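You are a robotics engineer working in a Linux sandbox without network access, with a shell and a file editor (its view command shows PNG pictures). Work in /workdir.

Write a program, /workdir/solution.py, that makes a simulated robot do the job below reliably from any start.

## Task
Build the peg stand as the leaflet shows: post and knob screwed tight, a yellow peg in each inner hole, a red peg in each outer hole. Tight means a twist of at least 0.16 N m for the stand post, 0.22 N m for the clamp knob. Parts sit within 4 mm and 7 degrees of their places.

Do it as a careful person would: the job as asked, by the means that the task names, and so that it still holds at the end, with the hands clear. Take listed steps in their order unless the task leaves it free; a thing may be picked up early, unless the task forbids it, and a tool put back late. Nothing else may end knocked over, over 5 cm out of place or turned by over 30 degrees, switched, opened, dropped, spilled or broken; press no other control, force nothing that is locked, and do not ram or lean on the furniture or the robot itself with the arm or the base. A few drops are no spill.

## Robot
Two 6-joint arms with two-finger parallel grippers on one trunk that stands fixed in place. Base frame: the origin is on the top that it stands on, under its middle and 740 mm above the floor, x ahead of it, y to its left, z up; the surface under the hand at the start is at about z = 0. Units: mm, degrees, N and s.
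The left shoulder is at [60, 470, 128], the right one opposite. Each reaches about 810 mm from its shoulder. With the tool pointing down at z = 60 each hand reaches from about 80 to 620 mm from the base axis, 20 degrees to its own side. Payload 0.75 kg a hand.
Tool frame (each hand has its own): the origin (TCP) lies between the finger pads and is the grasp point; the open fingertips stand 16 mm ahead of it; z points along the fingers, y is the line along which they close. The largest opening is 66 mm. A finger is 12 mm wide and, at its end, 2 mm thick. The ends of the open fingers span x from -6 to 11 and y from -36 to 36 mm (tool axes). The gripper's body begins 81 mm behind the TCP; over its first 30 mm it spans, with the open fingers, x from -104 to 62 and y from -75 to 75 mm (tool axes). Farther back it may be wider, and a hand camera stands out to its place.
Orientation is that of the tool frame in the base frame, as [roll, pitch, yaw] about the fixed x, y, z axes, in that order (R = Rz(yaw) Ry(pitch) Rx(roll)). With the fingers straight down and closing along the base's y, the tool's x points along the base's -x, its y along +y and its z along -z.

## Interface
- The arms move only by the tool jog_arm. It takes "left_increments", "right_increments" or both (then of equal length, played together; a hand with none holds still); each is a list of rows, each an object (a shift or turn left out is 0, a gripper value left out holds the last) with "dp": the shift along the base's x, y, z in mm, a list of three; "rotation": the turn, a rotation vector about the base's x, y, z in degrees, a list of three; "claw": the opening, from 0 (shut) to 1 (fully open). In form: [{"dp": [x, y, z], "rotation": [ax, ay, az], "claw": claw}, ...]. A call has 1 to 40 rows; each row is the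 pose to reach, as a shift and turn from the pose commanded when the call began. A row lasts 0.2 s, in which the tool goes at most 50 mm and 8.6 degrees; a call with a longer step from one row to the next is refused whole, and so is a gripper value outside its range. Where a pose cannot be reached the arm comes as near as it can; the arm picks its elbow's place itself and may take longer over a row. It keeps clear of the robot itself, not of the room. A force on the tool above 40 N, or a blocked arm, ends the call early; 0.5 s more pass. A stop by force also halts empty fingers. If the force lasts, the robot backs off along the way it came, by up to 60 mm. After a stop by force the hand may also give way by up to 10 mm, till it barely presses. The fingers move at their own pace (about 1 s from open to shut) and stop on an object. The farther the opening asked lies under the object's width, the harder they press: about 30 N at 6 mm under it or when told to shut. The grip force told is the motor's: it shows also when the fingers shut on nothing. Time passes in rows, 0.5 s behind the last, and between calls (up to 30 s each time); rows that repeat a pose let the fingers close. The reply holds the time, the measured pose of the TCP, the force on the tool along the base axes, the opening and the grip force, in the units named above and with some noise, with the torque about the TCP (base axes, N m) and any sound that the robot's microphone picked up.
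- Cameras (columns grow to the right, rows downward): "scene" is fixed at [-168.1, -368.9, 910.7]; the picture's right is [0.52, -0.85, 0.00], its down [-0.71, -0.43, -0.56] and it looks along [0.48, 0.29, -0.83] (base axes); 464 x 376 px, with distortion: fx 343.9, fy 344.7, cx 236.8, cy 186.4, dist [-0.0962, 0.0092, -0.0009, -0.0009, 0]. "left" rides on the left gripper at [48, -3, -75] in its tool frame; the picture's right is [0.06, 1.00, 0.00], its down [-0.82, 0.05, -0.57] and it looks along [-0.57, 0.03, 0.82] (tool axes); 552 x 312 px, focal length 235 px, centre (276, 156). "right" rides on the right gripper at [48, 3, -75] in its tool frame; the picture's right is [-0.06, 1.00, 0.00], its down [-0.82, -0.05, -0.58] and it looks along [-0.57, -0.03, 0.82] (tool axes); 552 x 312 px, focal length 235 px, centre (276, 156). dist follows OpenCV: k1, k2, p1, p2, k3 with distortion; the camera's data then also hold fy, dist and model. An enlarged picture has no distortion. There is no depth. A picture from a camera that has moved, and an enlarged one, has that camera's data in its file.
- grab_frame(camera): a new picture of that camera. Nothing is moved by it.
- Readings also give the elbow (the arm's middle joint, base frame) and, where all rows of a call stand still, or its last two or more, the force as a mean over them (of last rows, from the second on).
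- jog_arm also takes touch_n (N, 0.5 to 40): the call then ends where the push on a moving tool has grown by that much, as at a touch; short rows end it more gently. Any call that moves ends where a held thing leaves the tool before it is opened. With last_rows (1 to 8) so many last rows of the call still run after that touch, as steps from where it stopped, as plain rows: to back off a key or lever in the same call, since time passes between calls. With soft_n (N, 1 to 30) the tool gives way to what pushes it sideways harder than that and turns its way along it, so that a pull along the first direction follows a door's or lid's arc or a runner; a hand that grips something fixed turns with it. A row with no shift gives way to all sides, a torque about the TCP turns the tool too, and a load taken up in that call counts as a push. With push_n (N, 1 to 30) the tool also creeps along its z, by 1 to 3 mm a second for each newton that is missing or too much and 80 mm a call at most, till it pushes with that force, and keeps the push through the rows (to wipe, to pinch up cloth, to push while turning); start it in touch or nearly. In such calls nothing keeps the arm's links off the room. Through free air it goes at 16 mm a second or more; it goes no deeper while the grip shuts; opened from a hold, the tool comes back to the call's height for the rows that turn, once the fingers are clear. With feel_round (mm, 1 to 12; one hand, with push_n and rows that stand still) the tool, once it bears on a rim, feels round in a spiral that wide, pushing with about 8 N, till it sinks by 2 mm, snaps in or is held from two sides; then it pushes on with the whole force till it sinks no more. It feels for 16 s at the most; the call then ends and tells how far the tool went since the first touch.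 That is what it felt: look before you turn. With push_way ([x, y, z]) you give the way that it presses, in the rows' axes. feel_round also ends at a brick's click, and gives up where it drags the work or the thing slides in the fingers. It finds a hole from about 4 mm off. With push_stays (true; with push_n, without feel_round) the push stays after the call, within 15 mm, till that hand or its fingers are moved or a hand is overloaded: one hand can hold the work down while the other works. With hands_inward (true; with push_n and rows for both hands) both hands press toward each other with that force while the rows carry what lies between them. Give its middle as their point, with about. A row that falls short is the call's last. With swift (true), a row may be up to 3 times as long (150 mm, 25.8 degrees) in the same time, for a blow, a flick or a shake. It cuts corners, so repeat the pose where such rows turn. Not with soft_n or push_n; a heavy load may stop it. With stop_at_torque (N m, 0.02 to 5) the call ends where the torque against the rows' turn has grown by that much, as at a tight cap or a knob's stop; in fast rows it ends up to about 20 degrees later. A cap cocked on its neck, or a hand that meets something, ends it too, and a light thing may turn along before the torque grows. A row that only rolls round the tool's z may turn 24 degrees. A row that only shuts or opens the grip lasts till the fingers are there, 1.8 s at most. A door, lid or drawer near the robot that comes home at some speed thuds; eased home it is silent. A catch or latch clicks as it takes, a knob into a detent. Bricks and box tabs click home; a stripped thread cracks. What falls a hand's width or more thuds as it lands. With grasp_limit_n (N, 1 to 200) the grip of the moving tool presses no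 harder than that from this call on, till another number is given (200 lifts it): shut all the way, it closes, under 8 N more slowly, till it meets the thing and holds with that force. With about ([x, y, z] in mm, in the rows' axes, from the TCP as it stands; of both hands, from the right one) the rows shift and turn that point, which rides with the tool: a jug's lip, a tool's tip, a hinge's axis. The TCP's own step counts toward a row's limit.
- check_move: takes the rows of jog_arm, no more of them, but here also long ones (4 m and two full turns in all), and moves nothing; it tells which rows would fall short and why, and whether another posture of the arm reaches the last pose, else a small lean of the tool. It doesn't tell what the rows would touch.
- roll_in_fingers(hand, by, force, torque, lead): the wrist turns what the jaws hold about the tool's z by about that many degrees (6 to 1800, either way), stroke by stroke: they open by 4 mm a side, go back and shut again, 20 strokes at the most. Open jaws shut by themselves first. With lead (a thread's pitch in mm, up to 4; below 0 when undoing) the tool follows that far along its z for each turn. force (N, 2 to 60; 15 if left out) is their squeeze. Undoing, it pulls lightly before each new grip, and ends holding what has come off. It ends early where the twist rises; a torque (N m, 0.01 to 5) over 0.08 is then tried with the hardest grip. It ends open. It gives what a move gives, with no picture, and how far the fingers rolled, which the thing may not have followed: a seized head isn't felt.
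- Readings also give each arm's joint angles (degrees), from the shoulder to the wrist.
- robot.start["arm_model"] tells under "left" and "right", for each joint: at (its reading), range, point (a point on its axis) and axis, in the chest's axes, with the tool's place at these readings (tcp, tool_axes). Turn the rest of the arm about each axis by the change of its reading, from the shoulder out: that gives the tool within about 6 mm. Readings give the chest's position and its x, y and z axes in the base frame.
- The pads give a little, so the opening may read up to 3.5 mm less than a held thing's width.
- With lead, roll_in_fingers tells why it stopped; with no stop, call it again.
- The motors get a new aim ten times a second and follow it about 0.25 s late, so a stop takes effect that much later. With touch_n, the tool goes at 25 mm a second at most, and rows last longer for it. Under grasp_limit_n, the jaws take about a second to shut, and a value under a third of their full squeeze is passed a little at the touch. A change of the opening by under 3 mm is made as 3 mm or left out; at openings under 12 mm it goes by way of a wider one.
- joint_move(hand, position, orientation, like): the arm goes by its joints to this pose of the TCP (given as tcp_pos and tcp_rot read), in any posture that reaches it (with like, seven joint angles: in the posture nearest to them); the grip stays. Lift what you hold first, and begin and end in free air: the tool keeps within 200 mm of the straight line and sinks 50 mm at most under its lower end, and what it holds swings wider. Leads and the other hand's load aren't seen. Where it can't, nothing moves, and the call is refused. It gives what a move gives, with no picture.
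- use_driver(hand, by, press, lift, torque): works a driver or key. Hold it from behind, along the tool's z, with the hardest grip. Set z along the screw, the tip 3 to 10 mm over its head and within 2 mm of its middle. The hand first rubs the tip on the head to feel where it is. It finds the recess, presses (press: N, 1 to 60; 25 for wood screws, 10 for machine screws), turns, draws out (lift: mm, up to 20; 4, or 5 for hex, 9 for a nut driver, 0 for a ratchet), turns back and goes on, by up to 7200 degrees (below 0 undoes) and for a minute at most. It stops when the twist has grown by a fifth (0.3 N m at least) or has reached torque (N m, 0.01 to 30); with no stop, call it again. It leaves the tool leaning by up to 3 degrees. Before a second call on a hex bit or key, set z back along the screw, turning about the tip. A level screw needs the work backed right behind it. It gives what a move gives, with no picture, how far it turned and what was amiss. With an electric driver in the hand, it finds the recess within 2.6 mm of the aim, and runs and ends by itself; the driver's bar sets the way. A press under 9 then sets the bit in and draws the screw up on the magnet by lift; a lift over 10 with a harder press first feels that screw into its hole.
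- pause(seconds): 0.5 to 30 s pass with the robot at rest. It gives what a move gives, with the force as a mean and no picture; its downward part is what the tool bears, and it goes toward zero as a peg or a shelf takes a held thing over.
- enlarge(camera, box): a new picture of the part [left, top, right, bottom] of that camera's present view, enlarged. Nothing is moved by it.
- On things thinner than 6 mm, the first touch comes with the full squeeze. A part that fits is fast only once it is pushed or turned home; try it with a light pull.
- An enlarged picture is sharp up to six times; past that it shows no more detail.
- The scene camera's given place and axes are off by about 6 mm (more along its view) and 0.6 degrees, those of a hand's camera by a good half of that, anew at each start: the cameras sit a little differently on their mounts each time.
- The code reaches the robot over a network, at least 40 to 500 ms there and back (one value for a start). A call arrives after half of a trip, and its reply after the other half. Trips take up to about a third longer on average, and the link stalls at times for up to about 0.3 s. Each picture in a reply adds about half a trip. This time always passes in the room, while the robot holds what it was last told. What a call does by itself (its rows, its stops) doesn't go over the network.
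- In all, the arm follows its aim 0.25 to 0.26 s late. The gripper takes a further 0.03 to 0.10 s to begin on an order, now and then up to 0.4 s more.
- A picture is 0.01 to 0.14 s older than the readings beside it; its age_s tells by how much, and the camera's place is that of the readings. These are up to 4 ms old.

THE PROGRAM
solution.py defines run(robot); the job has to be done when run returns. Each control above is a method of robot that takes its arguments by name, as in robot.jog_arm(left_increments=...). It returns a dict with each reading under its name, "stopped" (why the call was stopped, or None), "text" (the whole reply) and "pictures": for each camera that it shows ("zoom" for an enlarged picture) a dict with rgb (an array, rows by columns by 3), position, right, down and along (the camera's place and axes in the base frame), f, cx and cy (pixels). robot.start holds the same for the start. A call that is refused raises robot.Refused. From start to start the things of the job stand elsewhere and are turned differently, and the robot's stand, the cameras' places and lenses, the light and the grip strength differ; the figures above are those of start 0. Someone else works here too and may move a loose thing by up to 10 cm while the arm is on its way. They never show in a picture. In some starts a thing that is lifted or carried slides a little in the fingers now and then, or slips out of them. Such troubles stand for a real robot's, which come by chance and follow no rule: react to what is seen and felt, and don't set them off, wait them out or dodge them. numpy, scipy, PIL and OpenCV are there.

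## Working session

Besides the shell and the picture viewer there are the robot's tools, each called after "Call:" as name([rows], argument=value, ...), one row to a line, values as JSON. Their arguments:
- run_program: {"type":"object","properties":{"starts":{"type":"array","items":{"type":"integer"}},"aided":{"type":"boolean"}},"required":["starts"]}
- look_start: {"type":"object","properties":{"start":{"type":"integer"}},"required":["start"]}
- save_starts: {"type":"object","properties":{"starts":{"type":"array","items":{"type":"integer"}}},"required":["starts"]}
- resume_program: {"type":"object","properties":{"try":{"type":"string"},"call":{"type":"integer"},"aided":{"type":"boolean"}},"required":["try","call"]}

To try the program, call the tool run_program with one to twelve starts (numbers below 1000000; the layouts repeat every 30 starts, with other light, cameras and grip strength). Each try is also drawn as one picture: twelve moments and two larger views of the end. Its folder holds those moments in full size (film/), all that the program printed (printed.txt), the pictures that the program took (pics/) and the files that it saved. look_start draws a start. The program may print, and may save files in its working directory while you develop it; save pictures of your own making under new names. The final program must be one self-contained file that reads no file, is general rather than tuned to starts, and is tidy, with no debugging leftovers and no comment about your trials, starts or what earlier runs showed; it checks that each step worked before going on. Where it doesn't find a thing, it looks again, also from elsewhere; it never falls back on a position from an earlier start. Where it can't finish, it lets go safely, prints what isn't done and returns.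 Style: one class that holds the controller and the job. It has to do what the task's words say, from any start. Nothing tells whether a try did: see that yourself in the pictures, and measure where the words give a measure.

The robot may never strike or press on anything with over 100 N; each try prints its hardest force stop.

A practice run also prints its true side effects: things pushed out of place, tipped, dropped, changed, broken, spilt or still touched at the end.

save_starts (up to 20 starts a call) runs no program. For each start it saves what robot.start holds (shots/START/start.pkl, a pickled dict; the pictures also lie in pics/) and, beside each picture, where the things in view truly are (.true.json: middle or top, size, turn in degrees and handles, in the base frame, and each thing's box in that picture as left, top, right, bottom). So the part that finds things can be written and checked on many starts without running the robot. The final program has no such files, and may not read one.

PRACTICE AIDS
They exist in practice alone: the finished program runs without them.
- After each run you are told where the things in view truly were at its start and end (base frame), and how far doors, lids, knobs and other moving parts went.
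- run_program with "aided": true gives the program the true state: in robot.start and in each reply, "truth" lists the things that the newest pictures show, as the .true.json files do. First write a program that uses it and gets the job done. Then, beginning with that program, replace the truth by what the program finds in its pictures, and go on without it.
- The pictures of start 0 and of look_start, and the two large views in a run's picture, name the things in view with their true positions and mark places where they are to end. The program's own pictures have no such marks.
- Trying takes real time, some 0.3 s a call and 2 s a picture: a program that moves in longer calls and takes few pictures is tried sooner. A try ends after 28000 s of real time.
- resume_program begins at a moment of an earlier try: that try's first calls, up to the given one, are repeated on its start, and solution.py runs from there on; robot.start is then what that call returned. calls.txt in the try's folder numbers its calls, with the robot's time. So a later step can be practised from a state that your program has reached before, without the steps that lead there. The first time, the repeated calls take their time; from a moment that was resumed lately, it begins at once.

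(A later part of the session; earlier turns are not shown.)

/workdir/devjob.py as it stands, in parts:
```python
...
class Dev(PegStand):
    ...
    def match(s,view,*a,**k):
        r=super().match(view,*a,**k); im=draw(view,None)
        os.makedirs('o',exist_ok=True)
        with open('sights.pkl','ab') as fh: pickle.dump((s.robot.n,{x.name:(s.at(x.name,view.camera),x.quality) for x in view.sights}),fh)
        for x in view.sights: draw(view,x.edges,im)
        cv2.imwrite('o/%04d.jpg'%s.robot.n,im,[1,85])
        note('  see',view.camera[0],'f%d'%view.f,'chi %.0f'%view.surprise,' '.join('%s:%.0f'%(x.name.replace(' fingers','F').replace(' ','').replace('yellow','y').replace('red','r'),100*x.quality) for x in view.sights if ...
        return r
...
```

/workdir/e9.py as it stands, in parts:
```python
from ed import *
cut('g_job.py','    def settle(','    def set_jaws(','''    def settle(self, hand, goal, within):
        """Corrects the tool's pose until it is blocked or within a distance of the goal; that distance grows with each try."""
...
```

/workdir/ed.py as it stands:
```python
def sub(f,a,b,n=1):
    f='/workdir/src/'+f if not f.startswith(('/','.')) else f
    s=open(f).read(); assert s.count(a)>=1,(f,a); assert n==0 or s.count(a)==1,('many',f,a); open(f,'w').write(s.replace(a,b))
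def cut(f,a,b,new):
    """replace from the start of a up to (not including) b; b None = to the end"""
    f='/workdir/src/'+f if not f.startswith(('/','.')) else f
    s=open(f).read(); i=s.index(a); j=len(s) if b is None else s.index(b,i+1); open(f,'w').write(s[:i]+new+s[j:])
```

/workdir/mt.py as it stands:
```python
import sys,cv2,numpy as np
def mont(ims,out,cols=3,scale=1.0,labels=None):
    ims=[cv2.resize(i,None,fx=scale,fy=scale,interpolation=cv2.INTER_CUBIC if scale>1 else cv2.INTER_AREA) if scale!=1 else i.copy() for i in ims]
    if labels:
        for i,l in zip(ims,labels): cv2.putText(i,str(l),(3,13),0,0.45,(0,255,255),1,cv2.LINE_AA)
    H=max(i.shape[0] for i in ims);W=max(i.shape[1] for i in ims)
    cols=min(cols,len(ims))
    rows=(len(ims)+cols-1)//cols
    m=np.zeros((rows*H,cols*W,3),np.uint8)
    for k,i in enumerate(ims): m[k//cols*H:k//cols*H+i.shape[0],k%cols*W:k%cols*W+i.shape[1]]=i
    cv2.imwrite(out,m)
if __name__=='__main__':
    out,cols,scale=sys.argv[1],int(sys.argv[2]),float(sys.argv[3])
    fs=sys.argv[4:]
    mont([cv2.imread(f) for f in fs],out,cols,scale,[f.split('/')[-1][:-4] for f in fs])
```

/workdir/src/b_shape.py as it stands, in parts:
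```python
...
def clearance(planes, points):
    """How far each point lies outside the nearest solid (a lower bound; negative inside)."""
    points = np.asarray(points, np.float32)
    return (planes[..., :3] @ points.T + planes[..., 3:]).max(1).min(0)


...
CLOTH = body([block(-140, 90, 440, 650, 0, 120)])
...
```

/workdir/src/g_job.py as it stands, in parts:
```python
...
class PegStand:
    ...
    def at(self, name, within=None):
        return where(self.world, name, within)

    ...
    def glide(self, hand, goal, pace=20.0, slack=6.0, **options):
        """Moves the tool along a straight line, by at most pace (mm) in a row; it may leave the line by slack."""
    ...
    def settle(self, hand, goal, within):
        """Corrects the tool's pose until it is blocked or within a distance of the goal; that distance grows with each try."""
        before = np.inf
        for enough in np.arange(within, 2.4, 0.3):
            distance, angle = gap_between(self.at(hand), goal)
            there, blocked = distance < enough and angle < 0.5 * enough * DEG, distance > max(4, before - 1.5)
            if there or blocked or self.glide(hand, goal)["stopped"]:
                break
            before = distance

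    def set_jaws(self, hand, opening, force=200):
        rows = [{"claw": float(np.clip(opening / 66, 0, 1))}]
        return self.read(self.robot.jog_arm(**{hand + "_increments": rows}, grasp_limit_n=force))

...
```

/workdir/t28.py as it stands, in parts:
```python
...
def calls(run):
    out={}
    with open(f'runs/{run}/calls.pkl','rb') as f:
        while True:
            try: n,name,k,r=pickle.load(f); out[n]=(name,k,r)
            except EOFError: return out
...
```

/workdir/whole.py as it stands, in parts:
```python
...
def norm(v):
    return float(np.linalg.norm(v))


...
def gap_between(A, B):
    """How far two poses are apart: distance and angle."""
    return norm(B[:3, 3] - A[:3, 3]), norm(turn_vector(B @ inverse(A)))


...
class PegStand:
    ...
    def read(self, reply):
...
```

```bash
cd /workdir && python mt.py v/m.png 3 0.6 runs/046_start94/o/0900.jpg runs/046_start91/o/0821.jpg runs/046_start133/o/0777.jpg runs/046_start142/o/0843.jpg runs/046_start143/o/0831.jpg runs/046_start107/o/0643.jpg; python -c "
import cv2; print(cv2.imread('v/m.png').shape)"; cat src/f_find.py src/h_job.py
```

```text
(456, 834, 3)


# ---------------------------------------------------------------- finding things in pictures

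def grid_on(view, frame, half, step):
    """The pixels of a grid of points in the x-y plane of a frame that is given in the camera's."""
    x, y = np.meshgrid(*(np.arange(-h, h + 0.1, step) for h in half), indexing="ij")
    return project(view, carry(frame, np.stack([x, y, 0 * x], -1)))


def fill_outline(image, points, value=1.0):
    cv2.fillConvexPoly(image, cv2.convexHull((points * 8).round().astype(np.int32)), value, cv2.LINE_8, 3)


def local_contrast(image, valid, radius):
    """An image less its mean round each point, taken over the valid points only."""
    blur = functools.partial(cv2.GaussianBlur, ksize=(0, 0), sigmaX=radius)
    return (image - blur(image * valid) / (blur(valid) + 1e-4)) * valid


def find_mat(view, C, guess, reach, turns):
    """The pose, near the guess, at which the mat's outline and fittings best match the greenness of a picture."""
    green = np.log((view.rgb[..., 1] + 20) / (view.rgb[..., 0] + 20))
    step, half, best = 5.0, MAT_SIZE + 40, (-np.inf, guess)
    for yaw in turns:
        M = guess @ spin(Z, yaw)
        pixels = grid_on(view, inverse(C) @ shifted(M, MAT_TOP * Z), half + reach, step)
        valid = ((pixels > 0) & (pixels < view.size - 1)).all(-1) * (sample(view.rgb, pixels).max(-1) > 45).astype(np.float32)
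        seen = local_contrast(sample(green, pixels), valid, 5).clip(-0.1, 0.1)
        eye = carry(inverse(M), C[:3, 3])
        expected = np.zeros((2 * half / step).astype(int) + 1, np.float32)
        for model in (MAT, *RAILS, *RACKS):
            cast = eye + (model.corners - eye) * (MAT_TOP - eye[2]) / (model.corners[:, 2:] - eye[2])
            fill_outline(expected, (cast[:, 1::-1] + half[::-1]) / step, 1.0 if model is MAT else -0.5)
        score = cv2.matchTemplate(seen, local_contrast(expected, np.ones_like(expected), 5), cv2.TM_CCORR)
        cell = np.unravel_index(score.argmax(), score.shape)
        if score[cell] > best[0]:
            best = score[cell], M @ pose([*(np.array(cell) * step - reach), 0])
    return best[1]


STEP, FIELD = 3.0, np.array([390.0, 600.0])  # the grid on which parts are sought, in the mat's frame
COLOURS = ("white", "green", "red", "yellow")
COLOUR = {"foot": "green", "post": "white", "hub": "green", "knob": "green", "red": "red", "yellow": "yellow", "arm": "white"}
LYING, OVER = hinge(Y, 90 * DEG), hinge(X, 180 * DEG)
# The ways in which each part can rest: its axes, the height at which its outline is, and its period in degrees.
RESTS = {"foot": [(EYE, 24, 1)], "post": [(LYING, 21, 360), (EYE, 207, 1)],
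         "hub": [(EYE, 24, 90), (OVER, 34, 90), (LYING @ hinge(Z, 45 * DEG), 34, 360)],
         "knob": [(EYE, 16, 1), (OVER, 26, 1), (hinge(Y, 115 * DEG), 26, 360)],
         "arm": [(hinge(X, k * DEG), 28, 360) for k in (0, 45, 90, 180, -90, -45)],
         **{colour: [(EYE, 76, 1), (hinge(Y, 85 * DEG), 17, 360)] for colour in ("red", "yellow")}}


def colour_maps(view):
    """How strongly (0 to 1) each pixel has each of the parts' colours, and which pixels show the table's top."""
    free = np.ones(view.rgb.shape[:2], np.float32)
    for model, place in [(LEAFLET, pose()), *(screen[1:] for screen in view.robot)]:
        for solid in model.solids:
            seen = carry(inverse(view.pose) @ place, solid)
            if (seen[:, 2] > 20).sum() > 2:
                fill_outline(free, project(view, np.maximum(seen, [-np.inf, -np.inf, 5])), 0.0)
    free = cv2.erode(free, np.ones((7, 7)), borderValue=0)
    logs = np.log(view.rgb + 12)
    on_mat = grid_on(view, inverse(view.pose) @ pose(MAT_TOP * Z), MAT_SIZE, 10.0)
    on_mat = sample(logs, on_mat)[sample(free, on_mat) > 0.9]
    plain = np.median(on_mat, 0) if len(on_mat) > 100 else np.median(logs[free > 0], 0) - [0.6, 0.35, 0.25]
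    r, g, b = np.moveaxis(logs - plain, -1, 0)
    maps = (b + 0.4) / 1.4, (g - np.maximum(r, b) - 0.06) / 0.2, (r - g - 0.75) / 0.35, (g + r / 2 - b - 0.6) / 0.7
    view.colours, view.free = dict(zip(COLOURS, np.float32(maps).clip(0, 1))), free


def mosaic(views, colour, level, known):
    """A colour's contrast as seen from above on a level, with the known parts left out."""
    total, weight = 0, 1e-4
    x, y = np.meshgrid(*(np.arange(-h, h + 0.1, STEP, np.float32) for h in FIELD), indexing="ij")
    for view in views:
        pixels = grid_on(view, inverse(view.pose) @ pose(level * Z), FIELD, STEP)
        ex, ey, ez = view.pose[:3, 3] - level * Z
        free = view.free.copy()
        for model, T in known:
            for solid in model.solids:
                fill_outline(free, project(view, carry(inverse(view.pose) @ T, solid)), 0.0)
        share = sample(cv2.erode(free, np.ones((5, 5))), pixels) * (ez ** 2 / (ez ** 2 + (x - ex) ** 2 + (y - ey) ** 2)) ** 3
        total, weight = total + share * sample(view.colours[colour], pixels), weight + share
    valid = np.float32(weight > 2e-3)
    return local_contrast(np.float32(total / weight), valid, 25) * (1.6 if colour == "white" else 1.0)


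@functools.lru_cache(maxsize=None)
def templates(kind, rest):
    """For one way of lying: the part's turns, and for each what its outline from above adds and takes."""
    R, _, period = RESTS[kind][rest]
    wide = body([solid for solid in SHAPES[kind].solids if np.ptp(solid, axis=0)[:2].max() > 8])
    size, found = 2 * int(np.linalg.norm((wide.corners - wide.middle) @ R[:2].T, axis=1).max() / STEP) + 9, []
    for yaw in np.arange(0, period, min(15, 450 / wide.radius)) * DEG:
        T = pose(R=hinge(Z, yaw) @ R) @ pose(-wide.middle)
        inside = np.zeros((size, size), np.float32)
        for solid in wide.solids:
            fill_outline(inside, carry(T, solid)[:, 1::-1] / STEP + size // 2)
        inside = cv2.erode(inside, np.ones((2, 2)))
        band = cv2.dilate(inside, np.ones((7, 7))) - cv2.dilate(inside, np.ones((3, 3)))
        found.append((T, inside / inside.sum() - band / band.sum()))
    return found


def height_under(points, supports):
    """The height of the highest of the supports, or else of the table, under each point."""
    eye, heights = np.r_[points.mean(0)[:2], 2e4], np.zeros(len(points))
    for model, T in supports:
        share = ray_entry(model.planes, carry(inverse(T), eye), carry(inverse(T), points * [1, 1, 0]))
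        heights = np.maximum(heights, eye[2] * (1 - share))
    return heights


def lay_down(model, T, known):
    """The pose in which a part comes to rest when it is let down from T."""
    middle, points = carry(T, model.middle), carry(T, model.skin)
    supports = [(m, pose()) for m in (MAT, *RAILS)] + [other for other in known if 0 < height_under(middle[None], [other]) < 60]
    slopes = np.c_[np.ones(len(points)), points[:, :2] - middle[:2]]
    rise, dx, dy = linprog([1, 0, 0], -slopes, points[:, 2] - height_under(points, supports),
                           bounds=[(None, None), *[(-0.25, 0.25)] * 2]).x
    return pose(middle + rise * Z, turn([dy, -dx, 0])) @ pose(-middle) @ T


def test_pose(views, kind, T, sd, known):
    """Fits a part to the pictures from a guess of its pose, and marks the fit from 0 to 1."""
    model, world, sights = SHAPES[kind], Record(nodes={}, cov=np.zeros((0, 0))), []
    part = put(world, "part", None, T, np.zeros(6), model)
    loosen(world, "part", sd)
    for i, stored in enumerate(views):
        view = Record(**{**vars(stored), "camera": i, "screens": stored.robot + [(None, *other) for other in known]})
        put(world, i, None, view.pose, spread(1.0, 0.05))
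        sight = sighting(view, "part", model)
        find_edges(world, sight, None, {})
        if sight.edges is not None and sight.edges.share > 0.25:
            sights.append(sight)
    sights = sorted(sights, key=lambda s: -len(s.edges.points) * s.edges.share)[:5]
    delta, cov, surprise = fit(world, sights, least=0.3)
    absorb(world, delta, cov)
    fitting, count, coloured, outer = 0.0, 15, 0, 8
    for edges, view in [(s.edges, s.view) for s in sights if s.edges is not None]:
        aside = edges.normals * (1.5 + 1.5 * edges.scale[:, None])
        inside, outside = (sample(view.colours[COLOUR[kind]], (edges.pixels + s * aside)[:, None]) for s in (-1, 1))
        fitting, count = fitting + edges.trust.sum(), count + len(edges.trust)
        coloured, outer = coloured + ((inside - outside)[edges.outer] > 0.08).sum(), outer + edges.outer.sum()
    return Record(mark=min(fitting / count - surprise / 1000, coloured / outer + 0.1), T=part.T, cov=world.cov[part.at, part.at])


def find_part(views, kind, known, least):
    """The best fit (in the mat's frame) of one more part of a kind beside the known ones, or None."""
    model, guesses = SHAPES[kind], []
    alike = [other for other in known if (other[0].tint == model.tint).all()]
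    known = known + [(m, pose()) for m in (*RAILS, *RACKS, LEAFLET)]
    maps = {level: mosaic(views, COLOUR[kind], level, alike) for _, level, _ in RESTS[kind]}
    for rest, (_, level, _) in enumerate(RESTS[kind]):
        for T, template in templates(kind, rest):
            score = cv2.filter2D(maps[level], -1, template, borderType=cv2.BORDER_CONSTANT)
            for _ in range(3):
                cell = np.unravel_index(score.argmax(), score.shape)
                place = np.r_[np.array(cell) * STEP - FIELD, 0]
                guesses.append(Record(score=score[cell], rest=rest, T=shifted(T, place), place=place, upright=level > 50))
                cv2.circle(score, (int(cell[1]), int(cell[0])), 8, -1.0, -1)
    guesses = sorted((g for g in guesses if g.score > 0.12), key=lambda g: -g.score)
    for _ in range(6):
        if not guesses:
            break
        first, tried, fits = guesses[0], [], []
        for g in [g for g in guesses if norm(g.place - first.place) < 25 and g.score > 0.9 * first.score - 0.12]:
            if all(g.rest != other.rest or gap_between(g.T, other.T)[1] > 100 * DEG for other in tried):
                tried.append(g)
                T = shifted(g.T, (MAT_TOP - carry(g.T, model.corners)[:, 2].min()) * Z) if g.upright else lay_down(model, g.T, known)
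                fits.append(test_pose(views, kind, T, spread((5, 5, 1), 0.7) if g.upright else spread((4, 4, 5), (5, 5, 4)), known))
        best = max(fits, key=lambda found: found.mark)
        if best.mark > least:
            return best
        guesses = [g for g in guesses if norm(g.place - first.place) >= 25]
    return None

    # ------------------------------------------------------------ finding the parts

    def look_down(self, hand, spot):
        """A picture of a spot on the table (in the mat's frame) from as steeply above as the hand can get."""
        point = carry(self.mat, [*spot, 20])
        self.travel(hand, self.viewpoint(hand, [point], (400, 440), lambda way: (np.arccos(-way[:, 2]) / (14 * DEG)) ** 2))
        if not self.arms[hand].oriented:
            wide = self.picture(hand)
            self.arms[hand].oriented = self.see_fingers(wide)
            self.orient(wide, 90, 9)
            self.match(wide)
        lens = self.lenses[hand]
        corners = sight_lines(lens, lens.size * [[0.2, 0], [0.8, 0.6]]) * 400
        view = self.picture(hand, carry(self.at(hand + " camera"), corners), 0)
        self.match(view)
        return view

    def overlook(self, *areas):
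        """Pictures from the fixed camera of areas (x from, x to, y from, y to) in the mat's frame."""
        views = [self.picture("scene", carry(self.mat, block(*area, 0, 40))) for area in areas]
        for view in views:
            self.match(view)
        return views

    def see_mat(self, moved):
        """Sees where the mat, which may have been dragged along, lies now."""
        loosen(self.world, "mat", spread((moved, moved, 0), (0, 0, moved / 8)), self.mat)
        self.overlook((-230, 200, -430, 430))

    def recognise(self, views, names=PARTS):
        """Seeks the missing parts in pictures: first those that fit well, then those that fit less well."""
        for view in views:
            colour_maps(view)
        for least in (0.66, 0.54):
            absent = set()
            for name in [name for name in names if name not in self.parts]:
                kind = PARTS[name]
                known = [(part.model, self.at(other, "mat")) for other, part in self.parts.items()]
                found = None if kind in absent else find_part(views, kind, known, least)
                if found is None:
                    absent.add(kind)
                    continue
                part = self.parts[name] = put(self.world, name, "mat", found.T, np.zeros(6), SHAPES[kind])
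                self.world.cov[part.at, part.at] = 3 * found.cov
                loosen(self.world, name, spread(1.5, 0.7))

    def survey(self):
        """Finds the mat, and then the parts, with both hands above the height of a standing post."""
        view = self.picture("scene")
        self.table = self.mat = find_mat(view, view.told, pose([380, 0, 0]), 200, np.arange(-30, 31) * DEG)
        put(self.world, "mat", None, self.mat, spread((20, 20, 0.3), (0.05, 0.05, 1.5)))
        for hand, arm in self.arms.items():
            raised = arm.q.copy()
            while chain(hand, raised)[0][2, 3] < CANOPY + 40 and raised[1] > JOINT_RANGE[1, 0]:
                raised[1] -= DEG
            self.swing(hand, raised)
        self.floor, views = CANOPY, []
        try:
            for hand in reversed(HANDS):
                self.park(other_hand(hand))
                views += [self.look_down(hand, spot) for spot in SPOTS[hand]]
                self.recognise(views, ["foot"])
            self.park("left")
            self.orient(self.picture("scene", carry(self.mat, MAT.corners), 30), 60, 2)
            self.recognise(views + self.overlook((-230, 200, -430, 10), (-230, 200, -10, 430)))
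            self.table = self.mat
            for name in PARTS:
                if name not in self.parts:
                    self.seek(name, (-150, 170) if PARTS[name] == "arm" else (0, -150), views)
        finally:
            self.floor = 0.0

    def seek(self, name, near, views=()):
        """Looks for a part from more and more places, the nearest to a spot (in the mat's frame) first."""
        views = list(views)
        for spot in [near, *sorted(SEARCH, key=lambda spot: norm(np.subtract(spot, near)))]:
            hand = min(HANDS, key=lambda h: norm(carry(self.mat, [*spot, 0]) - SHOULDER[h]))
            self.park(other_hand(hand))
            try:
                views.append(self.look_down(hand, spot))
            except Trouble:
                continue
            self.recognise(views[-6:])
            if name in self.parts:
                return
        raise Trouble(f"cannot find the {name}")
```

View /workdir/v/m.png

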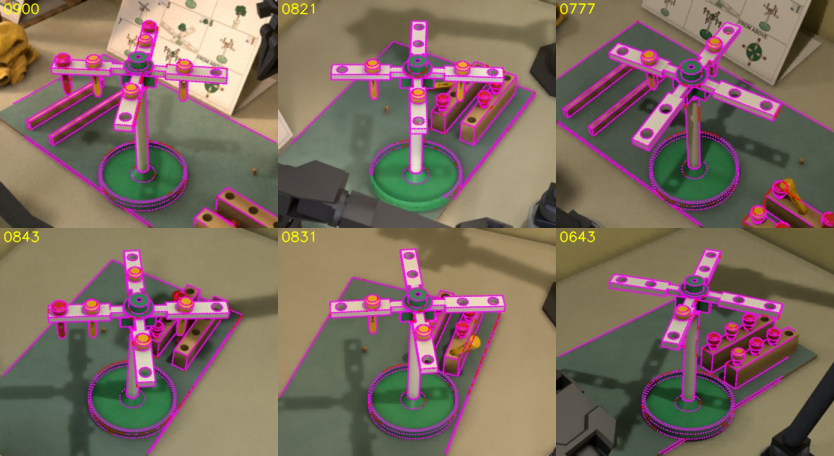

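```bash
cd /workdir && cat > t43.py <<'E'
import glob,pickle,re,os
tot=0
for d in sorted(glob.glob('runs/0*')):
    f=d+'/calls.pkl'
    if not os.path.exists(f) or not os.path.exists(d+'/log.txt'): continue
    log=open(d+'/log.txt').read().split('\n')
    picks=[(int(re.match(r'\[(\d+) (\d+)s',l)[1]),re.search(r'PICK (\w+( \d)?)',l)[1],int(re.match(r'\[(\d+) (\d+)s',l)[2])) for l in log if ' PICK ' in l]
    npeg=sum(p[1][0] in 'yr' for p in picks); tot+=npeg
    ev=[l for l in log if re.search(r'left the|leaves|slip|thud|falls|lost',l) and '<' in l and 'picked' not in l]
    inj=[int(re.match(r'\[(\d+)',l)[1]) for l in log if 'INJECT' in l]
    out=[]
    for l in ev:
        n=int(re.match(r'\[(\d+)',l)[1])
        if any(0<=n-i<4 for i in inj): continue
        k=sum(p[0]<=n for p in picks)
        out.append('%d.%s@%d+%d %s'%(k,picks[k-1][1] if k else '',picks[k-1][2] if k else 0,n-picks[k-1][0] if k else 0,l[l.index('>')+1:][:70]))
    if out: print(d[5:],len(picks),out[:3])
print('peg picks',tot)
E
python t43.py | cut -c1-260; grep -h "Trying" runs/042*/printed.txt | sort | uniq -c
```

```text
036_start71 9 ['8.knob@614+125  stopped in row 4 (left hand): the held thing left the tool; the comma']
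036_start72 11 ['5.arm 4@504+22  stopped in row 5 (left hand): the held thing left the tool; the comma']
036_start76 10 ['1.post@86+70  stopped in row 25 (left hand): the held thing left the tool; the comm']
036_start82 14 ['14.knob@702+113  stopped in row 2 (left hand): the held thing left the tool; the comma', '14.knob@702+126  stopped in row 7 (left hand): the held thing left the tool; the comma']
038_start60 17 ['5.arm 3@457+14  stopped in row 7 (left hand): the held thing left the tool; the comma']
038_start76 18 ['1.post@86+80  stopped in row 25 (left hand): the held thing left the tool; the comm']
038_start77 14 ['1.post@85+96  stopped in row 24 (left hand): the held thing left the tool; the comm']
040_start69 13 ['7.arm 4@514+12  stopped in row 8 (left hand): the held thing left the tool; the comma', '8.arm 1@554+13  stopped in row 1 (left hand): the held thing left the tool; the comma']
041_start107 17 ['7.arm 4@520+11  stopped in row 6 (left hand): the held thing left the tool; the comma']
043_start101 23 ['2.post@116+12  stopped in row 7 (right hand): the held thing left the tool; the comm', '19.red 1@1458+11  None heard: thud']
046_start107 12 ['6.arm 1@489+11  stopped in row 5 (left hand): the held thing left the tool; the comma']
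046_start133 15 ['3.post@166+8  stopped in row 8 (right hand): the held thing left the tool; the comm']
046_start135 24 ['9.arm 1@595+18  stopped in row 8 (left hand): the held thing left the tool; the comma']
046_start141 22 ['6.arm 1@449+16  stopped in row 5 (left hand): the held thing left the tool; the comma', '11.knob@648+137  stopped in row 23 (left hand): the held thing left the tool; the comm']
046_start146 26 ['5.arm 4@370+14  stopped in row 12 (left hand): the held thing left the tool; the comm', '24.red 1@1631+92  stopped in row 5 (right hand): the held thing left the tool; the comm']
peg picks 465
      2 Trying again: no free way for the left hand.
      4 Trying again: no free way for the right hand.
      2 Trying again: the arm 3 lies otherwise in the hand than planned.
      1 Trying again: the arm 3 lies otherwise than planned.
      1 Trying again: the arm 4 is not rightly between the fingers.
      3 Trying again: the hub is not where it was.
      1 Trying again: the hub lies otherwise than planned.
      4 Trying again: the post is not where it was.
      1 Trying again: the post lies otherwise than planned.
```

```bash
cd /workdir && ./sm 046 | cut -c1-900 | sed -E 's/ [0-9]+:!!cannot get hold[^@]*@any_pick [0-9]+:seek [a-z]+ [0-9]//g; s/is not rightly between the fingers/NOTRIGHT/g; s/lies otherwise in the hand than planned/INHAND/g; s/lies otherwise than planned/LIES/g; s/injected drop@swing/INJ/g; s/is not where it was/GONE/g'
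```

```text
== 046_start107: 27:slide 43:P 78:screw 141:H 156:!!INJ 159:seek hub 161:H 191:A 230:A 270:A 282:!!the arm 1 GONE@lose 284:seek arm 1 287:A 319:A 355:K 370:!!INJ 373:seek knob 375:K 407:screw 503:slide 520:Y 557:press_home ('yellow 3',) 575:Y 591:!!INJ 594:seek yellow 4 597:Y 601:Y 605:Y 609:Y 613:Y 617:Y 621:Y 625:Y 625:!!cannot get hold of the yellow 4@any_pick 627:seek yellow 
== 046_start118: 27:P 85:screw 147:H 184:A 216:A 251:A 289:A 309:!!the arm 4 has shifted in the fingers@bring 312:A 331:!!the arm 4 NOTRIGHT@grip 336:A 409:K 442:screw 487:!!the knob NOTRIGHT@grip 487:screw 530:!!the knob NOTRIGHT@grip 533:screw 578:slide 597:Y 632:press_home ('yellow 2',) 652:Y 685:press_home ('yellow 4',) 703:Y 739:Y 757:!!INJ 760:seek yellow 3 762:Y 794:R 834:press_home ('red 4',) 855:R 870:!!INJ 873:seek red 2 876:R 880:!!the red 2 LIES@pick 882:R 916:R 969:press_home ('red 3',) 987:R 1029:press_home ('red 1',) 1049:inspect (0,) 
== 046_start128: 27:slide 44:P 59:!!INJ 62:seek post 64:P 113:screw 181:H 197:!!INJ 200:seek hub 204:H 233:A 266:A 288:!!the arm 1 INHAND@measure 291:A 321:!!the arm 1 INHAND@measure 324:A 368:A 405:A 440:K 479:screw 569:slide 587:slide 607:Y 641:Y 674:Y 693:!!INJ 696:seek yellow 1 699:Y 713:down 749:Y 782:press_home ('yellow 2',) 799:R 831:R 868:press_home ('red 4',) 894:R 911:!!INJ 914:seek red 2 916:R 920:!!the red 2 LIES@pick 922:R 953:R 990:inspect (0,) 
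== 046_start133: 27:slide 38:down 42:slide 56:P 71:!!INJ 74:seek post 76:P 85:!!the post GONE@lose 87:seek post 89:P 122:screw 180:!!the post NOTRIGHT@grip 182:screw 219:H 258:A 314:A 347:A 383:A 414:K 431:!!INJ 434:seek knob 436:K 476:screw 583:slide 603:Y 637:Y 673:Y 692:!!INJ 695:seek yellow 3 726:Y 731:Y 735:Y 739:Y 743:Y 747:Y 753:Y 759:Y 759:!!cann
== 046_start135: 27:slide 38:down 42:slide 56:P 74:!!INJ 77:P 86:!!the post INHAND@measure 89:P 103:!!the post NOTRIGHT@grip 107:put_aside ('left',) 119:!!the post has shifted in the fingers@bring 122:put_aside ('left',) 123:down 127:seek post 129:P 168:screw 224:!!the post NOTRIGHT@grip 226:screw 263:H 278:!!INJ 281:seek hub 285:H 314:A 319:!!the arm 3 GONE@lose 321:seek arm 3 323:A 369:A 388:!!the arm 1 GONE@lose 390:seek arm 1 392:A 420:A 454:A 489:K 571:screw 666:slide 689:Y 728:press_home ('yellow 1',) 746:Y 777:press_home ('yellow 4',) 795:Y 829:Y 845:!!INJ 848:seek yellow 2 851:Y 887:R 906:!!INJ 909:seek red 1 912:R 945:R 986:press_home ('red 2',) 1005:R 1041:R 1048:!!the red 1 LIES
== 046_start141: 27:slide 44:P 57:!!INJ 60:seek post 62:P 102:screw 170:H 203:A 236:A 273:A 289:!!the left arm was stopped on its way@swing 292:seek arm 1 294:A 299:!!the arm 1 LIES@pick 301:A 334:A 372:K 388:!!INJ 391:seek knob 393:K 432:screw 508:!!the knob NOTRIGHT@grip 510:screw 550:slide 572:Y 610:press_home ('yellow 3',) 629:Y 663:Y 679:!!INJ 682:seek yellow 4 685:Y 699:down 734:Y 769:R 802:press_home ('red 4',) 819:R 854:R 871:!!INJ 874:seek red 1 876:R 907:R 944:inspect (0,) 
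== 046_start142: 27:slide 41:down 45:slide 52:TROUBLE the hub GONE ['slide 54:seek hub 56:slide 69:TROUBLE injected drop ['slide 72:seek hub 74:slide 91:P 126:screw 191:H 221:A 254:A 289:A 321:A 354:K 371:!!INJ 374:seek knob 376:K 425:screw 513:slide 536:Y 575:Y 592:!!INJ 595:seek yellow 1 599:Y 633:Y 672:press_home ('yellow 4',) 689:Y 722:R 760:press_home ('red 4',) 777:R 793:!!INJ 796:seek red 3 801:R 805:R 809:R 813:R 817:R 821:R 825:R 825:!!cannot get hold of the red 3@any_p
== 046_start143: 27:slide 39:down 43:slide 56:down 60:slide 77:P 110:screw 174:H 191:!!INJ 194:seek hub 197:H 229:A 264:A 305:A 340:A 374:K 391:!!INJ 394:seek knob 396:K 461:screw 553:slide 573:slide 595:Y 637:press_home ('yellow 1',) 655:Y 688:press_home ('yellow 4',) 705:Y 721:!!INJ 724:seek yellow 2 729:Y 733:!!the yellow 2 GONE@lose 735:seek yellow 2 780:Y 784:Y 787:!!the yellow 2 GONE@lose 790:seek yellow 2 793:Y 797:Y 801:Y 805:Y 809:Y 809:!!cannot get hold of the yellow 2@any_pick 811:
== 046_start146: 27:slide 44:down 48:slide 64:P 98:screw 160:H 175:!!INJ 178:seek hub 180:H 208:A 222:!!the left arm was stopped on its way@swing 225:seek arm 4 228:A 281:A 315:A 347:A 379:K 387:!!the knob LIES@pick 390:K 404:!!INJ 407:seek knob 409:K 472:screw 563:slide 582:Y 614:press_home ('yellow 2',) 635:Y 667:press_home ('yellow 4',) 684:Y 718:Y 738:!!INJ 741:seek yellow 3 743:Y 775:press_home ('yellow 3',) 793:R 828:press_home ('red 4',) 849:R 866:!!INJ 869:seek red 1 874:R 877:!!the red 1 GONE@lose 879:seek red 1 885:R 917:R 952:R 975:!!the red 1 INHAND@measure 978:R 1009:!!the red 1 INHAND@measure 1012:R 1025:!!the red 1 INHAND@measure 1028:put_aside ('right',) 1037:!!the red 1 has
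== 046_start147: 27:slide 38:down 42:slide 57:P 94:screw 161:H 176:!!INJ 179:seek hub 182:H 216:A 250:A 287:A 320:A 354:K 371:!!INJ 374:seek knob 376:K 406:screw 436:!!the knob NOTRIGHT@grip 438:screw 467:!!the knob NOTRIGHT@grip 469:screw 552:slide 576:Y 613:Y 647:press_home ('yellow 2',) 665:Y 702:press_home ('yellow 1',) 720:Y 734:!!INJ 737:seek yellow 4 739:Y 745:!!the yellow 4 LIES@pick 747:Y 780:R 815:R 832:!!INJ 835:seek red 2 838:R 852:down 873:!!the red 2 INHAND@measure 876:R 886:!!the red 2 INHAND@measure 889:R 894:down 902:!!the red 2 LIES@pick 904:R 935:R 968:press_home ('red 1',) 985:R 1018:inspect (0,) 
== 046_start91: 27:slide 43:P 82:screw 146:H 162:!!INJ 165:seek hub 168:H 202:A 234:A 268:A 302:A 335:K 352:!!INJ 355:seek knob 357:K 387:screw 436:!!the knob NOTRIGHT@grip 438:screw 493:slide 521:slide 547:Y 581:Y 618:press_home ('yellow 4',) 635:Y 671:press_home ('yellow 3',) 691:Y 707:!!INJ 710:seek yellow 1 713:Y 730:!!the yellow 1 INHAND@measure 733:Y 743:!!the yellow 1 INHAND@measure 746:Y 756:!!the yellow 1 INHAND@measure 759:put_aside ('right',) 765:down 769:seek yellow 1 771:Y 774:!!the yellow 1 LIES@pick 776:Y 783:!!the right hand does not get to the yellow 1@pick 786:Y 795:!!the right hand does not get to the yellow 1@pick 798:Y 798:!!cannot get hold of the yellow 1@any_pick 801:seek 
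== 046_start94: 27:slide 43:P 57:!!INJ 60:seek post 62:P 66:!!the post GONE@lose 68:seek post 70:P 105:screw 163:!!the post NOTRIGHT@grip 165:screw 204:H 240:A 281:A 322:A 354:A 390:K 405:!!INJ 408:seek knob 410:K 440:screw 528:slide 554:Y 598:press_home ('yellow 1',) 617:Y 651:Y 666:!!INJ 669:seek yellow 3 672:Y 711:Y 748:R 783:R 831:R 851:!!INJ 854:seek red 1 862:R 866:R 870:R 874:R 878:R 882:R 886:R 886:!!cannot get hold of the red 1@
```

```bash
cd /workdir && ./lg 046_start118 474 487 170; echo; ./lg 046_start147 427 436 170; echo; ./lg 046_start94 153 163 170; grep -c "rightly" runs/043*/log.txt | tr '\n' ' '
```

```text
[474 800s] glide l [1.7 -1.8 0.1] err [2.2 0.7 -1.1] [0.4 -0.1 0.] F [-5.5 11.6 -8.2] 
[475 801s] glide l [-2.2 -0.7 1.1] err [-1.2 -0.5 -0.1] [-0.2 -0. -0.1] F [4.7 -8.8 5.1] 
[476 802s] jaws l 0 -> 30.8 19.1
[477 811s] roll l 150 twist 0.03 F [-2.3 4.5 0.1] open 30.8
[478 812s] jaws l 47.8 -> 47.7 0.2
[479 816s] roll l -150 twist -0.20 F [-2. 5.2 -4.4] open 47.7
[480 816s] see l f407 chi 3 foot:81 knob:84 arm2:87 arm3:78 arm4:84 mat [88, 89]
[480 816s] knob true [231. 69. 283.] tilt 0 yaw -138 err [0.2 -1.8 -0.] dtilt 0.7
[481 817s] glide l [0.2 -0.4 -3.4] err [0.6 -1.2 -5.] [0.3 -0.1 0.1] F [3.3 -5. 5.3] 
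[482 818s] jaws l 0 -> 44.8 18.7
[483 820s] jaws l 47.7 -> 47.9 0.0
[484 821s] jaws l 47.8 -> 47.9 0.0
[485 822s] glide l [0. 0. 25.] err [0.4 -1.4 -3.] [0.2 0.1 -0.1] F [-3.9 12.5 -9.3] 
[486 824s] glide r [0. 0. 20.] err [-1. -0.9 -4.3] [-0.5 0.4 0.] F [0.1 0.1 -5.1] 
[487 825s] glide r [18.7 -22. 19.8] err [3.8 -0.6 1.1] [-0. -0.1 -0.6] F [3.4 7.3 -5.1] 
[487 825s] TROUBLE the knob is not rightly between the fingers ['screw', '<genexpr>', 'stroke', 'take_head', 'grip']
[487 825s] yaws foot -15.0 post -146.0 hub -67.0 knob -137.0
[487 825s] STEP screw ('knob',)

[427 908s] jaws l 47.8 -> 48.0 0.1
[428 912s] roll l -150 twist -0.18 F [0.9 -2.2 1.8] open 48.0
[429 912s] see l f432 chi 5 arm1:81 arm3:84 arm4:86 knob:87 mat [87, 89]
[429 912s] knob true [278. 89. 285.] tilt 0 yaw -43 err [-2. -3.5 -0.3] dtilt 0.9
[430 914s] glide l [-0.5 1.3 -2.3] err [0.5 0.2 -8.] [0.8 0.3 0.1] F [7. -11.1 6.1] 
[431 916s] jaws l 0 -> 46.2 19.4
[432 917s] jaws l 48.0 -> 48.0 0.2
[433 918s] jaws l 47.8 -> 48.0 0.0
[434 920s] glide l [0. 0. 25.] err [-0.7 -0.2 -0.2] [-0. 0.1 -0.2] F [-7.5 10.7 -8.3] 
[435 922s] glide r [0. 0. 20.] err [0.1 -0.3 0.1] [-0.2 -0.3 0.2] F [0.4 0.2 -4.5] 
[436 924s] glide r [21.8 -18.4 20.3] err [2.8 -0.3 0.5] [0.3 0.2 -0.4] F [-0.2 0.1 -5.3] 
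[436 924s] TROUBLE the knob is not rightly between the fingers ['screw', '<genexpr>', 'stroke', 'take_head', 'grip']

[153 316s] glide r [0. 0. -5.] err [0.2 0.9 4.7] [0.6 -0.2 -0.1] F [2.7 2. 12.6] push
[154 318s] jaws l 48.0 -> 48.3 0.0
[155 319s] roll l -1 twist -0.20 F [1.4 -1.1 -3.4] open 48.3
[156 319s] see l f259 chi 22 foot:86 knob:80 arm2:87 arm3:84 post:73 mat [87, 87]
[156 319s] post true [270. 88. 157.] tilt 0 yaw 18 err [-2. -2.8 1.] dtilt 0.0
[157 321s] glide l [-1.1 2.9 4.6] err [-1.1 0.5 8.7] [-0.9 -0.8 0.1] F [-1.2 0.5 -5.5] 
[158 323s] jaws l 0 -> 6.8 33.4
[159 324s] jaws l 48.3 -> 48.6 0.0
[160 326s] jaws l 48.0 -> 48.6 0.0
[161 328s] glide l [0. 0. 25.] err [0. 0.4 -0.7] [-0.1 -0. -0.1] F [-4.7 9.3 -6.5] 
[162 329s] glide r [0. 0. 20.] err [1.6 2.8 11.4] [1. -0.8 -0.] F [0.1 0.6 -4.8] 
[163 331s] glide r [24.5 -15.2 19.9] err [0.5 0.4 1.2] [0. 0.5 -0.1] F [-0.5 0.8 -4.] 
[163 331s] TROUBLE the post is not rightly between the fingers ['screw', '<genexpr>', 'tighten', 'take_head', 'grip']
runs/043_start101/log.txt:0 runs/043_start102/log.txt:0 runs/043_start106/log.txt:0 runs/043_start118/log.txt:0 runs/043_start119/log.txt:0 runs/043_start90/log.txt:0 runs/043_start91/log.txt:0 runs/043_start93/log.txt:0 runs/043_start94/log.txt:0 runs/043_start95/log.txt:0 runs/043_start96/log.txt:0 runs/043_start97/log.txt:0 
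```

```bash
cd /workdir && cat > t44.py <<'E'
import glob,re,numpy as np
n=0
for f in sorted(glob.glob('runs/04*/log.txt')):
    step=''
    for l in open(f):
        if ' STEP ' in l: step=l.split('STEP')[1].strip()[:22]
        m=re.search(r'glide (.) \[([^\]]*)\] err \[([^\]]*)\].* F \[([^\]]*)\]( push)?',l)
        if m and not m[5]:
            d,e,F=(np.array(m[i].split(),float) for i in (2,3,4)); D=np.linalg.norm(d)
            if 4<D<15:
                n+=1
                if np.linalg.norm(d+e)<D/3: print(f[5:-8],l.split(']')[0],step,d,'moved %.1f'%np.linalg.norm(d+e),'F %.0f'%np.linalg.norm(F))
print(n)
E
python t44.py | tail -40; grep -n "stopped\|force" runs/046_start142/log.txt | grep -v torque | cut -c1-200 | head
```

```text
040_start69 [89 165s fit_part ('post',) [-0.5  0.2 -4.6] moved 1.4 F 4
041_start88 [254 408s fit_part ('arm',) [ -2.1   3.8 -10.7] moved 0.1 F 3
041_start88 [255 408s fit_part ('arm',) [ -2.1   3.8 -10.6] moved 0.0 F 4
041_start88 [256 409s fit_part ('arm',) [ -2.1   3.8 -10.6] moved 0.0 F 4
043_start102 [203 381s fit_part ('arm',) [-1.6  1.3 -5. ] moved 1.4 F 11
043_start102 [204 382s fit_part ('arm',) [-2.9  1.  -4.7] moved 0.7 F 9
043_start102 [205 384s fit_part ('arm',) [-2.4  1.1 -4.2] moved 0.2 F 16
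043_start106 [774 1521s fit_part ('red',) [-2.6 -1.2 -7.7] moved 1.2 F 33
043_start106 [775 1522s fit_part ('red',) [-3.2 -2.1 -7.3] moved 0.5 F 4
043_start106 [787 1542s fit_part ('red',) [-1.4 -0.7 -4.6] moved 0.4 F 19
043_start106 [788 1543s fit_part ('red',) [-1.6 -0.9 -4.3] moved 0.2 F 26
043_start106 [789 1544s fit_part ('red',) [-1.4 -1.  -4.2] moved 0.1 F 31
043_start93 [348 637s fit_part ('arm',) [ 1.  -0.5 -5. ] moved 1.6 F 12
043_start93 [808 1525s fit_part ('red',) [-0.5 -2.1  4.7] moved 1.2 F 6
043_start94 [50 110s fit_part ('post',) [-4.5 -0.6 -8.4] moved 0.9 F 26
043_start94 [51 111s fit_part ('post',) [-4.3 -0.6 -7.5] moved 0.7 F 4
043_start94 [61 124s fit_part ('post',) [-3.9 -0.5 -7. ] moved 0.2 F 23
043_start94 [62 126s fit_part ('post',) [-3.8 -0.6 -6.8] moved 0.4 F 33
043_start94 [63 127s fit_part ('post',) [-4.1 -0.5 -6.5] moved 0.9 F 3
043_start94 [73 141s fit_part ('post',) [-2.1 -0.6 -8.1] moved 0.5 F 24
043_start94 [74 143s fit_part ('post',) [-2.4 -0.2 -8. ] moved 0.2 F 35
043_start94 [75 144s fit_part ('post',) [-2.5 -0.3 -7.8] moved 0.8 F 3
043_start94 [85 159s fit_part ('post',) [-3.2  0.  -7.9] moved 0.5 F 25
043_start94 [86 160s fit_part ('post',) [-3.4  0.1 -7.4] moved 0.3 F 34
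043_start94 [87 162s fit_part ('post',) [-3.5  0.2 -7.1] moved 1.1 F 5
043_start94 [97 176s fit_part ('post',) [-3.8  1.  -7.1] moved 0.5 F 25
043_start94 [98 178s fit_part ('post',) [-3.5  0.8 -6.8] moved 0.5 F 5
043_start94 [108 192s fit_part ('post',) [-2.   0.2 -7.9] moved 0.2 F 24
043_start94 [109 193s fit_part ('post',) [-2.   0.3 -7.7] moved 0.8 F 37
043_start94 [110 195s fit_part ('post',) [-2.8  0.4 -7.7] moved 1.0 F 4
043_start94 [146 272s fit_part ('post',) [ 0.5 -0.8 -5.7] moved 0.3 F 22
043_start94 [147 273s fit_part ('post',) [ 0.3 -0.7 -5.5] moved 1.2 F 29
043_start94 [148 275s fit_part ('post',) [-0.8 -1.2 -5.3] moved 0.7 F 34
046_start107 [447 818s screw ('knob',) [ 4.3  1.5 -1. ] moved 1.2 F 4
046_start91 [783 1540s fit_part ('yellow',) [-7.7  1.  -1.3] moved 0.3 F 19
046_start91 [795 1563s fit_part ('yellow',) [-5.6  3.6 -4.2] moved 1.6 F 24
2198
385:[298 551s]   <jog_arm> stopped in row 6 (left hand): the force on the tool passed its limit at 46 N (the readings are from after the stop); the commanded pose is now the measured one stopped in ro
```

```bash
cd /workdir && cat > e11.py <<'E'
from ed import *
cut('g_job.py','        before = np.inf\n        for enough','    def set_jaws(','''        for enough in np.arange(within, 2.4, 0.3):
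            before = self.at(hand)
            distance, angle = gap_between(before, goal)
            if distance < enough and angle < 0.5 * enough * DEG:
                break
            if self.glide(hand, goal)["stopped"] or distance > 4 * max(1, gap_between(before, self.at(hand))[0]):
                break

''')
sub('f_find.py','''    guesses = sorted((g for g in guesses if g.score > 0.12), key=lambda g: -g.score)
''','''    guesses = sorted((g for g in guesses if g.score > 0.12 and clearance(CLOTH.planes, [g.place + 20 * Z]) > 0), key=lambda g: -g.score)
''')
E
python e11.py; grep -n -A6 "^def clearance" src/b_shape.py; ./lg 046_start142 289 304 200; echo; ./lg 046_start128 266 291 200
```

```text
26:def clearance(planes, points):
27-    """How far each point lies outside the nearest solid (a lower bound; negative inside)."""
28-    points = np.asarray(points, np.float32)
29-    return (planes[..., :3] @ points.T + planes[..., 3:]).max(1).min(0)
30-
31-
32-def ray_entry(planes, eye, points, shrink=0.0):
[289 532s] see r f497 chi 11 post:71 arm2:86 arm3:87 arm4:86 hub:85 mat [88, 86, 88]
[289 532s] arm 3 true [249. 179. 249.] tilt 5 yaw 130 err [4.4 -1.9 -0.9] dtilt -0.2
[289 532s] hub true [300. 119. 252.] tilt 2 yaw -140 err [4.5 -2.1 -0.7] dtilt -0.5 | tip [-0.4 -0.4 0.2] lean [3.5 0.4] sd [0.4 0.9 0.3]
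[289 532s] yaws foot -20.0 post -118.0 hub -140.0 knob -87.0
[289 532s] STEP fit_part ('arm',)
[289 532s] PICK arm 1 left cost 1.2 w 27 T [42.8 0. 0.8] tilt 30
[290 538s] travel r park [-8.9 -23.7 100.1 2.6 105.3 -7.8] calls 1 miss 10.3 cpu 0.1
[291 538s] jaws l 43.0 -> 42.9 0.0
[294 546s] travel l pick [-62.7 -32.1 152.3 27.4 49.6 -75.2] calls 3 miss 7.3 cpu 1.0
[295 546s] see l f416 chi 3 arm1:87 mat [82, 88, 85]
[295 546s] arm 1 true [251. 317. 10.] tilt 5 yaw -4 err [3.8 -2.5 0.9] dtilt -0.2
[296 549s] glide l [12.5 -7.2 -31.3] err [0.7 -0.8 1.9] [-0.2 -0. 0.2] F [0.4 -0.8 3.5] 
[297 549s] see l f368 chi 1 arm1:86 mat [81, 86]
[297 549s] arm 1 true [251. 317. 10.] tilt 5 yaw -4 err [4.5 -2.6 0.2] dtilt -0.3
[298 551s] <jog_arm> stopped in row 6 (left hand): the force on the tool passed its limit at 46 N (the readings are from after the stop); the commanded pose is now the measured one stopped in row 6 (l
[298 551s] glide l [8.8 -0.3 -20.2] err [-1.7 2.8 5.1] [0.3 -0.1 0.6] F [-0.9 0.6 -1.8] 
[299 552s] jaws l 0 -> 25.8 33.5
[300 555s] glide l [0. 0. 60.] err [2.4 -2.8 3.3] [-0.4 -0.5 -0.3] F [0.2 -0.5 -4.9] 
[301 555s] see l f331 chi 7 foot:82 arm1:83 arm2:78 mat [79, 87, 88]
[301 555s] arm 1 true [254. 314. 74.] tilt 4 yaw -5 err [3.8 -2.1 0.3] dtilt 0.0
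[301 555s] picked, slip [-1.5 -0. 5.2] [0.1 -0.1 1.2]
[301 555s] INSERT arm 1 left hub 2 cost 0.0

[266 464s] see r f473 chi 9 foot:88 arm1:83 arm3:88 arm4:84 post:83 hub:85 mat [87, 88, 87]
[266 464s] arm 4 true [227. 164. 248.] tilt 5 yaw 121 err [1.5 -2. -0.3] dtilt 0.5
[266 464s] hub true [267. 97. 252.] tilt 2 yaw 121 err [1.6 -2.8 -0.4] dtilt -0.1 | tip [-0.6 -0.7 0.2] lean [3.4 1.] sd [0.5 0.8 0.5]
[266 464s] yaws foot -68.0 post -53.0 hub 121.0 knob -90.0
[266 464s] STEP fit_part ('arm',)
[266 464s] PICK arm 1 left cost 0.0 w 27 T [41.2 0. 0.1] tilt 20
[267 470s] travel r park [-9.5 -24.3 99.8 1.3 104.5 -11.4] calls 1 miss 6.2 cpu 0.1
[268 471s] jaws l 43.0 -> 42.8 0.1
[270 479s] travel l pick [-11.6 16. 97. -11.2 65.1 -94.3] calls 2 miss 11.5 cpu 0.1
[271 479s] see l f379 chi 1 arm1:89 mat [85, 87]
[271 479s] arm 1 true [469. 316. 15.] tilt 8 yaw -90 err [3.4 -1. 0.7] dtilt 0.4
[272 481s] glide l [1.8 -7.4 -34.2] err [0.9 -0.7 0.7] [0.2 -0.1 -0.3] F [2.1 -1.1 3.7] 
[273 481s] see l f295 chi 1 arm1:89 mat [87, 74]
[273 481s] arm 1 true [469. 316. 15.] tilt 8 yaw -90 err [3.4 -1.1 0.7] dtilt 0.3
[274 483s] glide l [-0.6 -3.1 -19.5] err [0.3 -1.7 0.8] [-0.1 -0.2 0.1] F [2.5 -1.1 2.2] 
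[275 484s] glide l [-0.3 1.7 -0.8] err [0. 1.9 -0.3] [0. 0.1 -0.1] F [-2.1 -0.2 1.8] 
[276 486s] glide l [-0. -1.9 0.3] err [-1. -0.9 -0.5] [0. 0.3 -0.1] F [-2.1 1.3 -1.1] 
[277 487s] jaws l 0 -> 26.2 32.8
[278 489s] glide l [0. 0. 60.] err [0.5 0. -1.5] [-0. 0.1 -0.2] F [-1.1 -0.2 -4.6] 
[279 489s] see l f248 chi 2 arm1:83 arm3:76 mat [86, 78]
[279 489s] arm 1 true [469. 316. 74.] tilt 8 yaw -90 err [2.5 -2. 1.2] dtilt -0.2
[279 489s] picked, slip [0.2 -1.1 -0.6] [0.4 0.6 -0.6]
[279 489s] INSERT arm 1 left hub 0 cost 0.1
[283 503s] travel l insert [-62.7 15.1 56.7 21.6 106.9 95.1] calls 4 miss 5.5 cpu 0.2
[284 503s] see l f246 chi 8 knob:87 arm1:82 arm2:86 arm3:83 hub:86 mat [83, 88, 88]
[284 503s] arm 1 true [332. 136. 291.] tilt 1 yaw 31 err [2.3 -2.7 0.3] dtilt 0.5
[285 505s] jaws r 66 -> 66.0 0.1
[287 511s] travel r watch [48.9 16.4 70.3 52.3 63.4 -69.6] calls 2 miss 5.4 cpu 0.1
[288 511s] see r f485 chi 13 arm1:78 arm2:88 arm4:84 post:76 hub:87 mat []
[288 511s] arm 1 true [332. 136. 291.] tilt 1 yaw 30 err [2.1 -2.3 18.3] dtilt 178.3
[288 511s] hub true [267. 97. 252.] tilt 2 yaw 121 err [1.9 -3.4 -0.4] dtilt -0.1 | tip [-1.3 -1. 85.] lean [-0.8 1.2] sd [0.3 0.6 0.2]
[288 511s] TROUBLE the arm 1 lies otherwise in the hand than planned ['fit_part', 'insert', 'insert', 'measure']
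[289 512s] jaws l 0 -> 26.2 33.0
[290 512s] see s f652 chi 7 foot:77 y2:80 y3:80 r1:81 r2:76 r3:79 r4:79 arm2:78 arm3:77 arm4:87 post:85 hub:74 mat [79, 87, 86, 79, 83]
[291 512s] see s f1548 chi 5 foot:81 arm2:87 arm3:87 arm4:88 post:88 hub:81 mat [87, 87, 87]
[291 512s] yaws foot -68.0 post -53.0 hub 121.0 knob -90.0
[291 512s] STEP fit_part ('arm',)
```

```bash
cd /workdir && python mt.py v/m.png 2 1.0 runs/046_start128/o/0284.jpg runs/046_start128/o/0288.jpg runs/046_start142/o/0297.jpg runs/046_start128/o/0321.jpg; ./lg 046_start128 292 324 160 | grep -v "glide\|jaws"
```

```text
[293 520s] travel r park [-9.3 -24.2 99.7 1.2 104.5 -11.2] calls 2 miss 6.6 cpu 0.1
[296 537s] travel l bring [-66.6 9.1 57.1 21.6 60.5 -141.] calls 3 miss 7.1 cpu 0.1
[297 537s] see l f235 chi 13 foot:72 knob:86 y2:67 y3:73 r1:75 r2:78 arm1:75 mat [84, 80, 65]
[297 537s] arm 1 true [333. -27. 426.] tilt 50 yaw -101 err [-10.9 2.6 11.6] dtilt 79.1
[297 537s] PICK arm 1 right cost 0.0 w 11.3 T [95.3 3.4 -6.] tilt 130
[304 547s] travel r pick [63.2 -18.5 122.7 18.4 -34.2 21.] calls 6 miss 9.8 cpu 0.2
[305 547s] see r f398 chi 2 arm1:77 mat []
[305 547s] arm 1 true [333. -27. 426.] tilt 50 yaw -101 err [-10.6 3.7 10.2] dtilt 79.3
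[307 550s] see r f296 chi 1 arm1:68 mat []
[307 550s] arm 1 true [333. -27. 426.] tilt 50 yaw -101 err [-11.4 3.4 10.2] dtilt 79.1
[313 564s] travel l park [7.4 -23.8 100. 1.2 105.1 9.6] calls 2 miss 11.1 cpu 0.1
[314 564s] see r f239 chi 2 arm1:72 mat []
[314 564s] arm 1 true [334. -27. 426.] tilt 50 yaw -101 err [-13.2 7. 8.2] dtilt 78.9
[314 564s] picked, slip [0.1 -2.2 0.9] [1.2 0.2 -1.6]
[314 564s] INSERT arm 1 right hub 2 cost 0.0
[316 571s] travel r insert [80.2 -1.5 117. 17.7 -27.2 -108.3] calls 2 miss 9.3 cpu 0.1
[317 571s] see r f246 chi 13 arm1:71 arm2:85 arm3:83 arm4:84 mat [88, 88, 88]
[317 571s] arm 1 true [194. 57. 310.] tilt 179 yaw -147 err [10. -2.9 -17.6] dtilt -177.8
[320 582s] travel l watch [-28. 2.3 88.4 -57.3 92.8 153.5] calls 2 miss 8.8 cpu 0.1
[321 582s] see l f452 chi 21 arm1:81 arm4:87 post:70 hub:86 mat []
[321 582s] arm 1 true [194. 57. 310.] tilt 179 yaw -147 err [6.5 0.1 0.6] dtilt -0.3
[321 582s] hub true [267. 97. 252.] tilt 2 yaw 121 err [3.6 -2.5 0.1] dtilt -0.2 | tip [0.6 -3.6 86.8] lean [-0.6 -0.8] sd [0.9 0.7 0.3]
[321 582s] TROUBLE the arm 1 lies otherwise in the hand than planned ['fit_part', 'insert', 'insert', 'measure']
[323 583s] see s f652 chi 23 knob:86 r1:84 arm1:84 arm2:77 arm3:76 arm4:85 hub:79 mat [84, 84, 83]
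[324 583s] see s f1536 chi 8 arm1:85 arm2:86 arm3:87 arm4:87 hub:85 mat [86, 86, 86]
[324 583s] yaws foot -68.0 post -53.0 hub 121.0 knob -90.0
[324 583s] STEP fit_part ('arm',)
[324 583s] INSERT arm 1 right hub 3 cost 0.1
```

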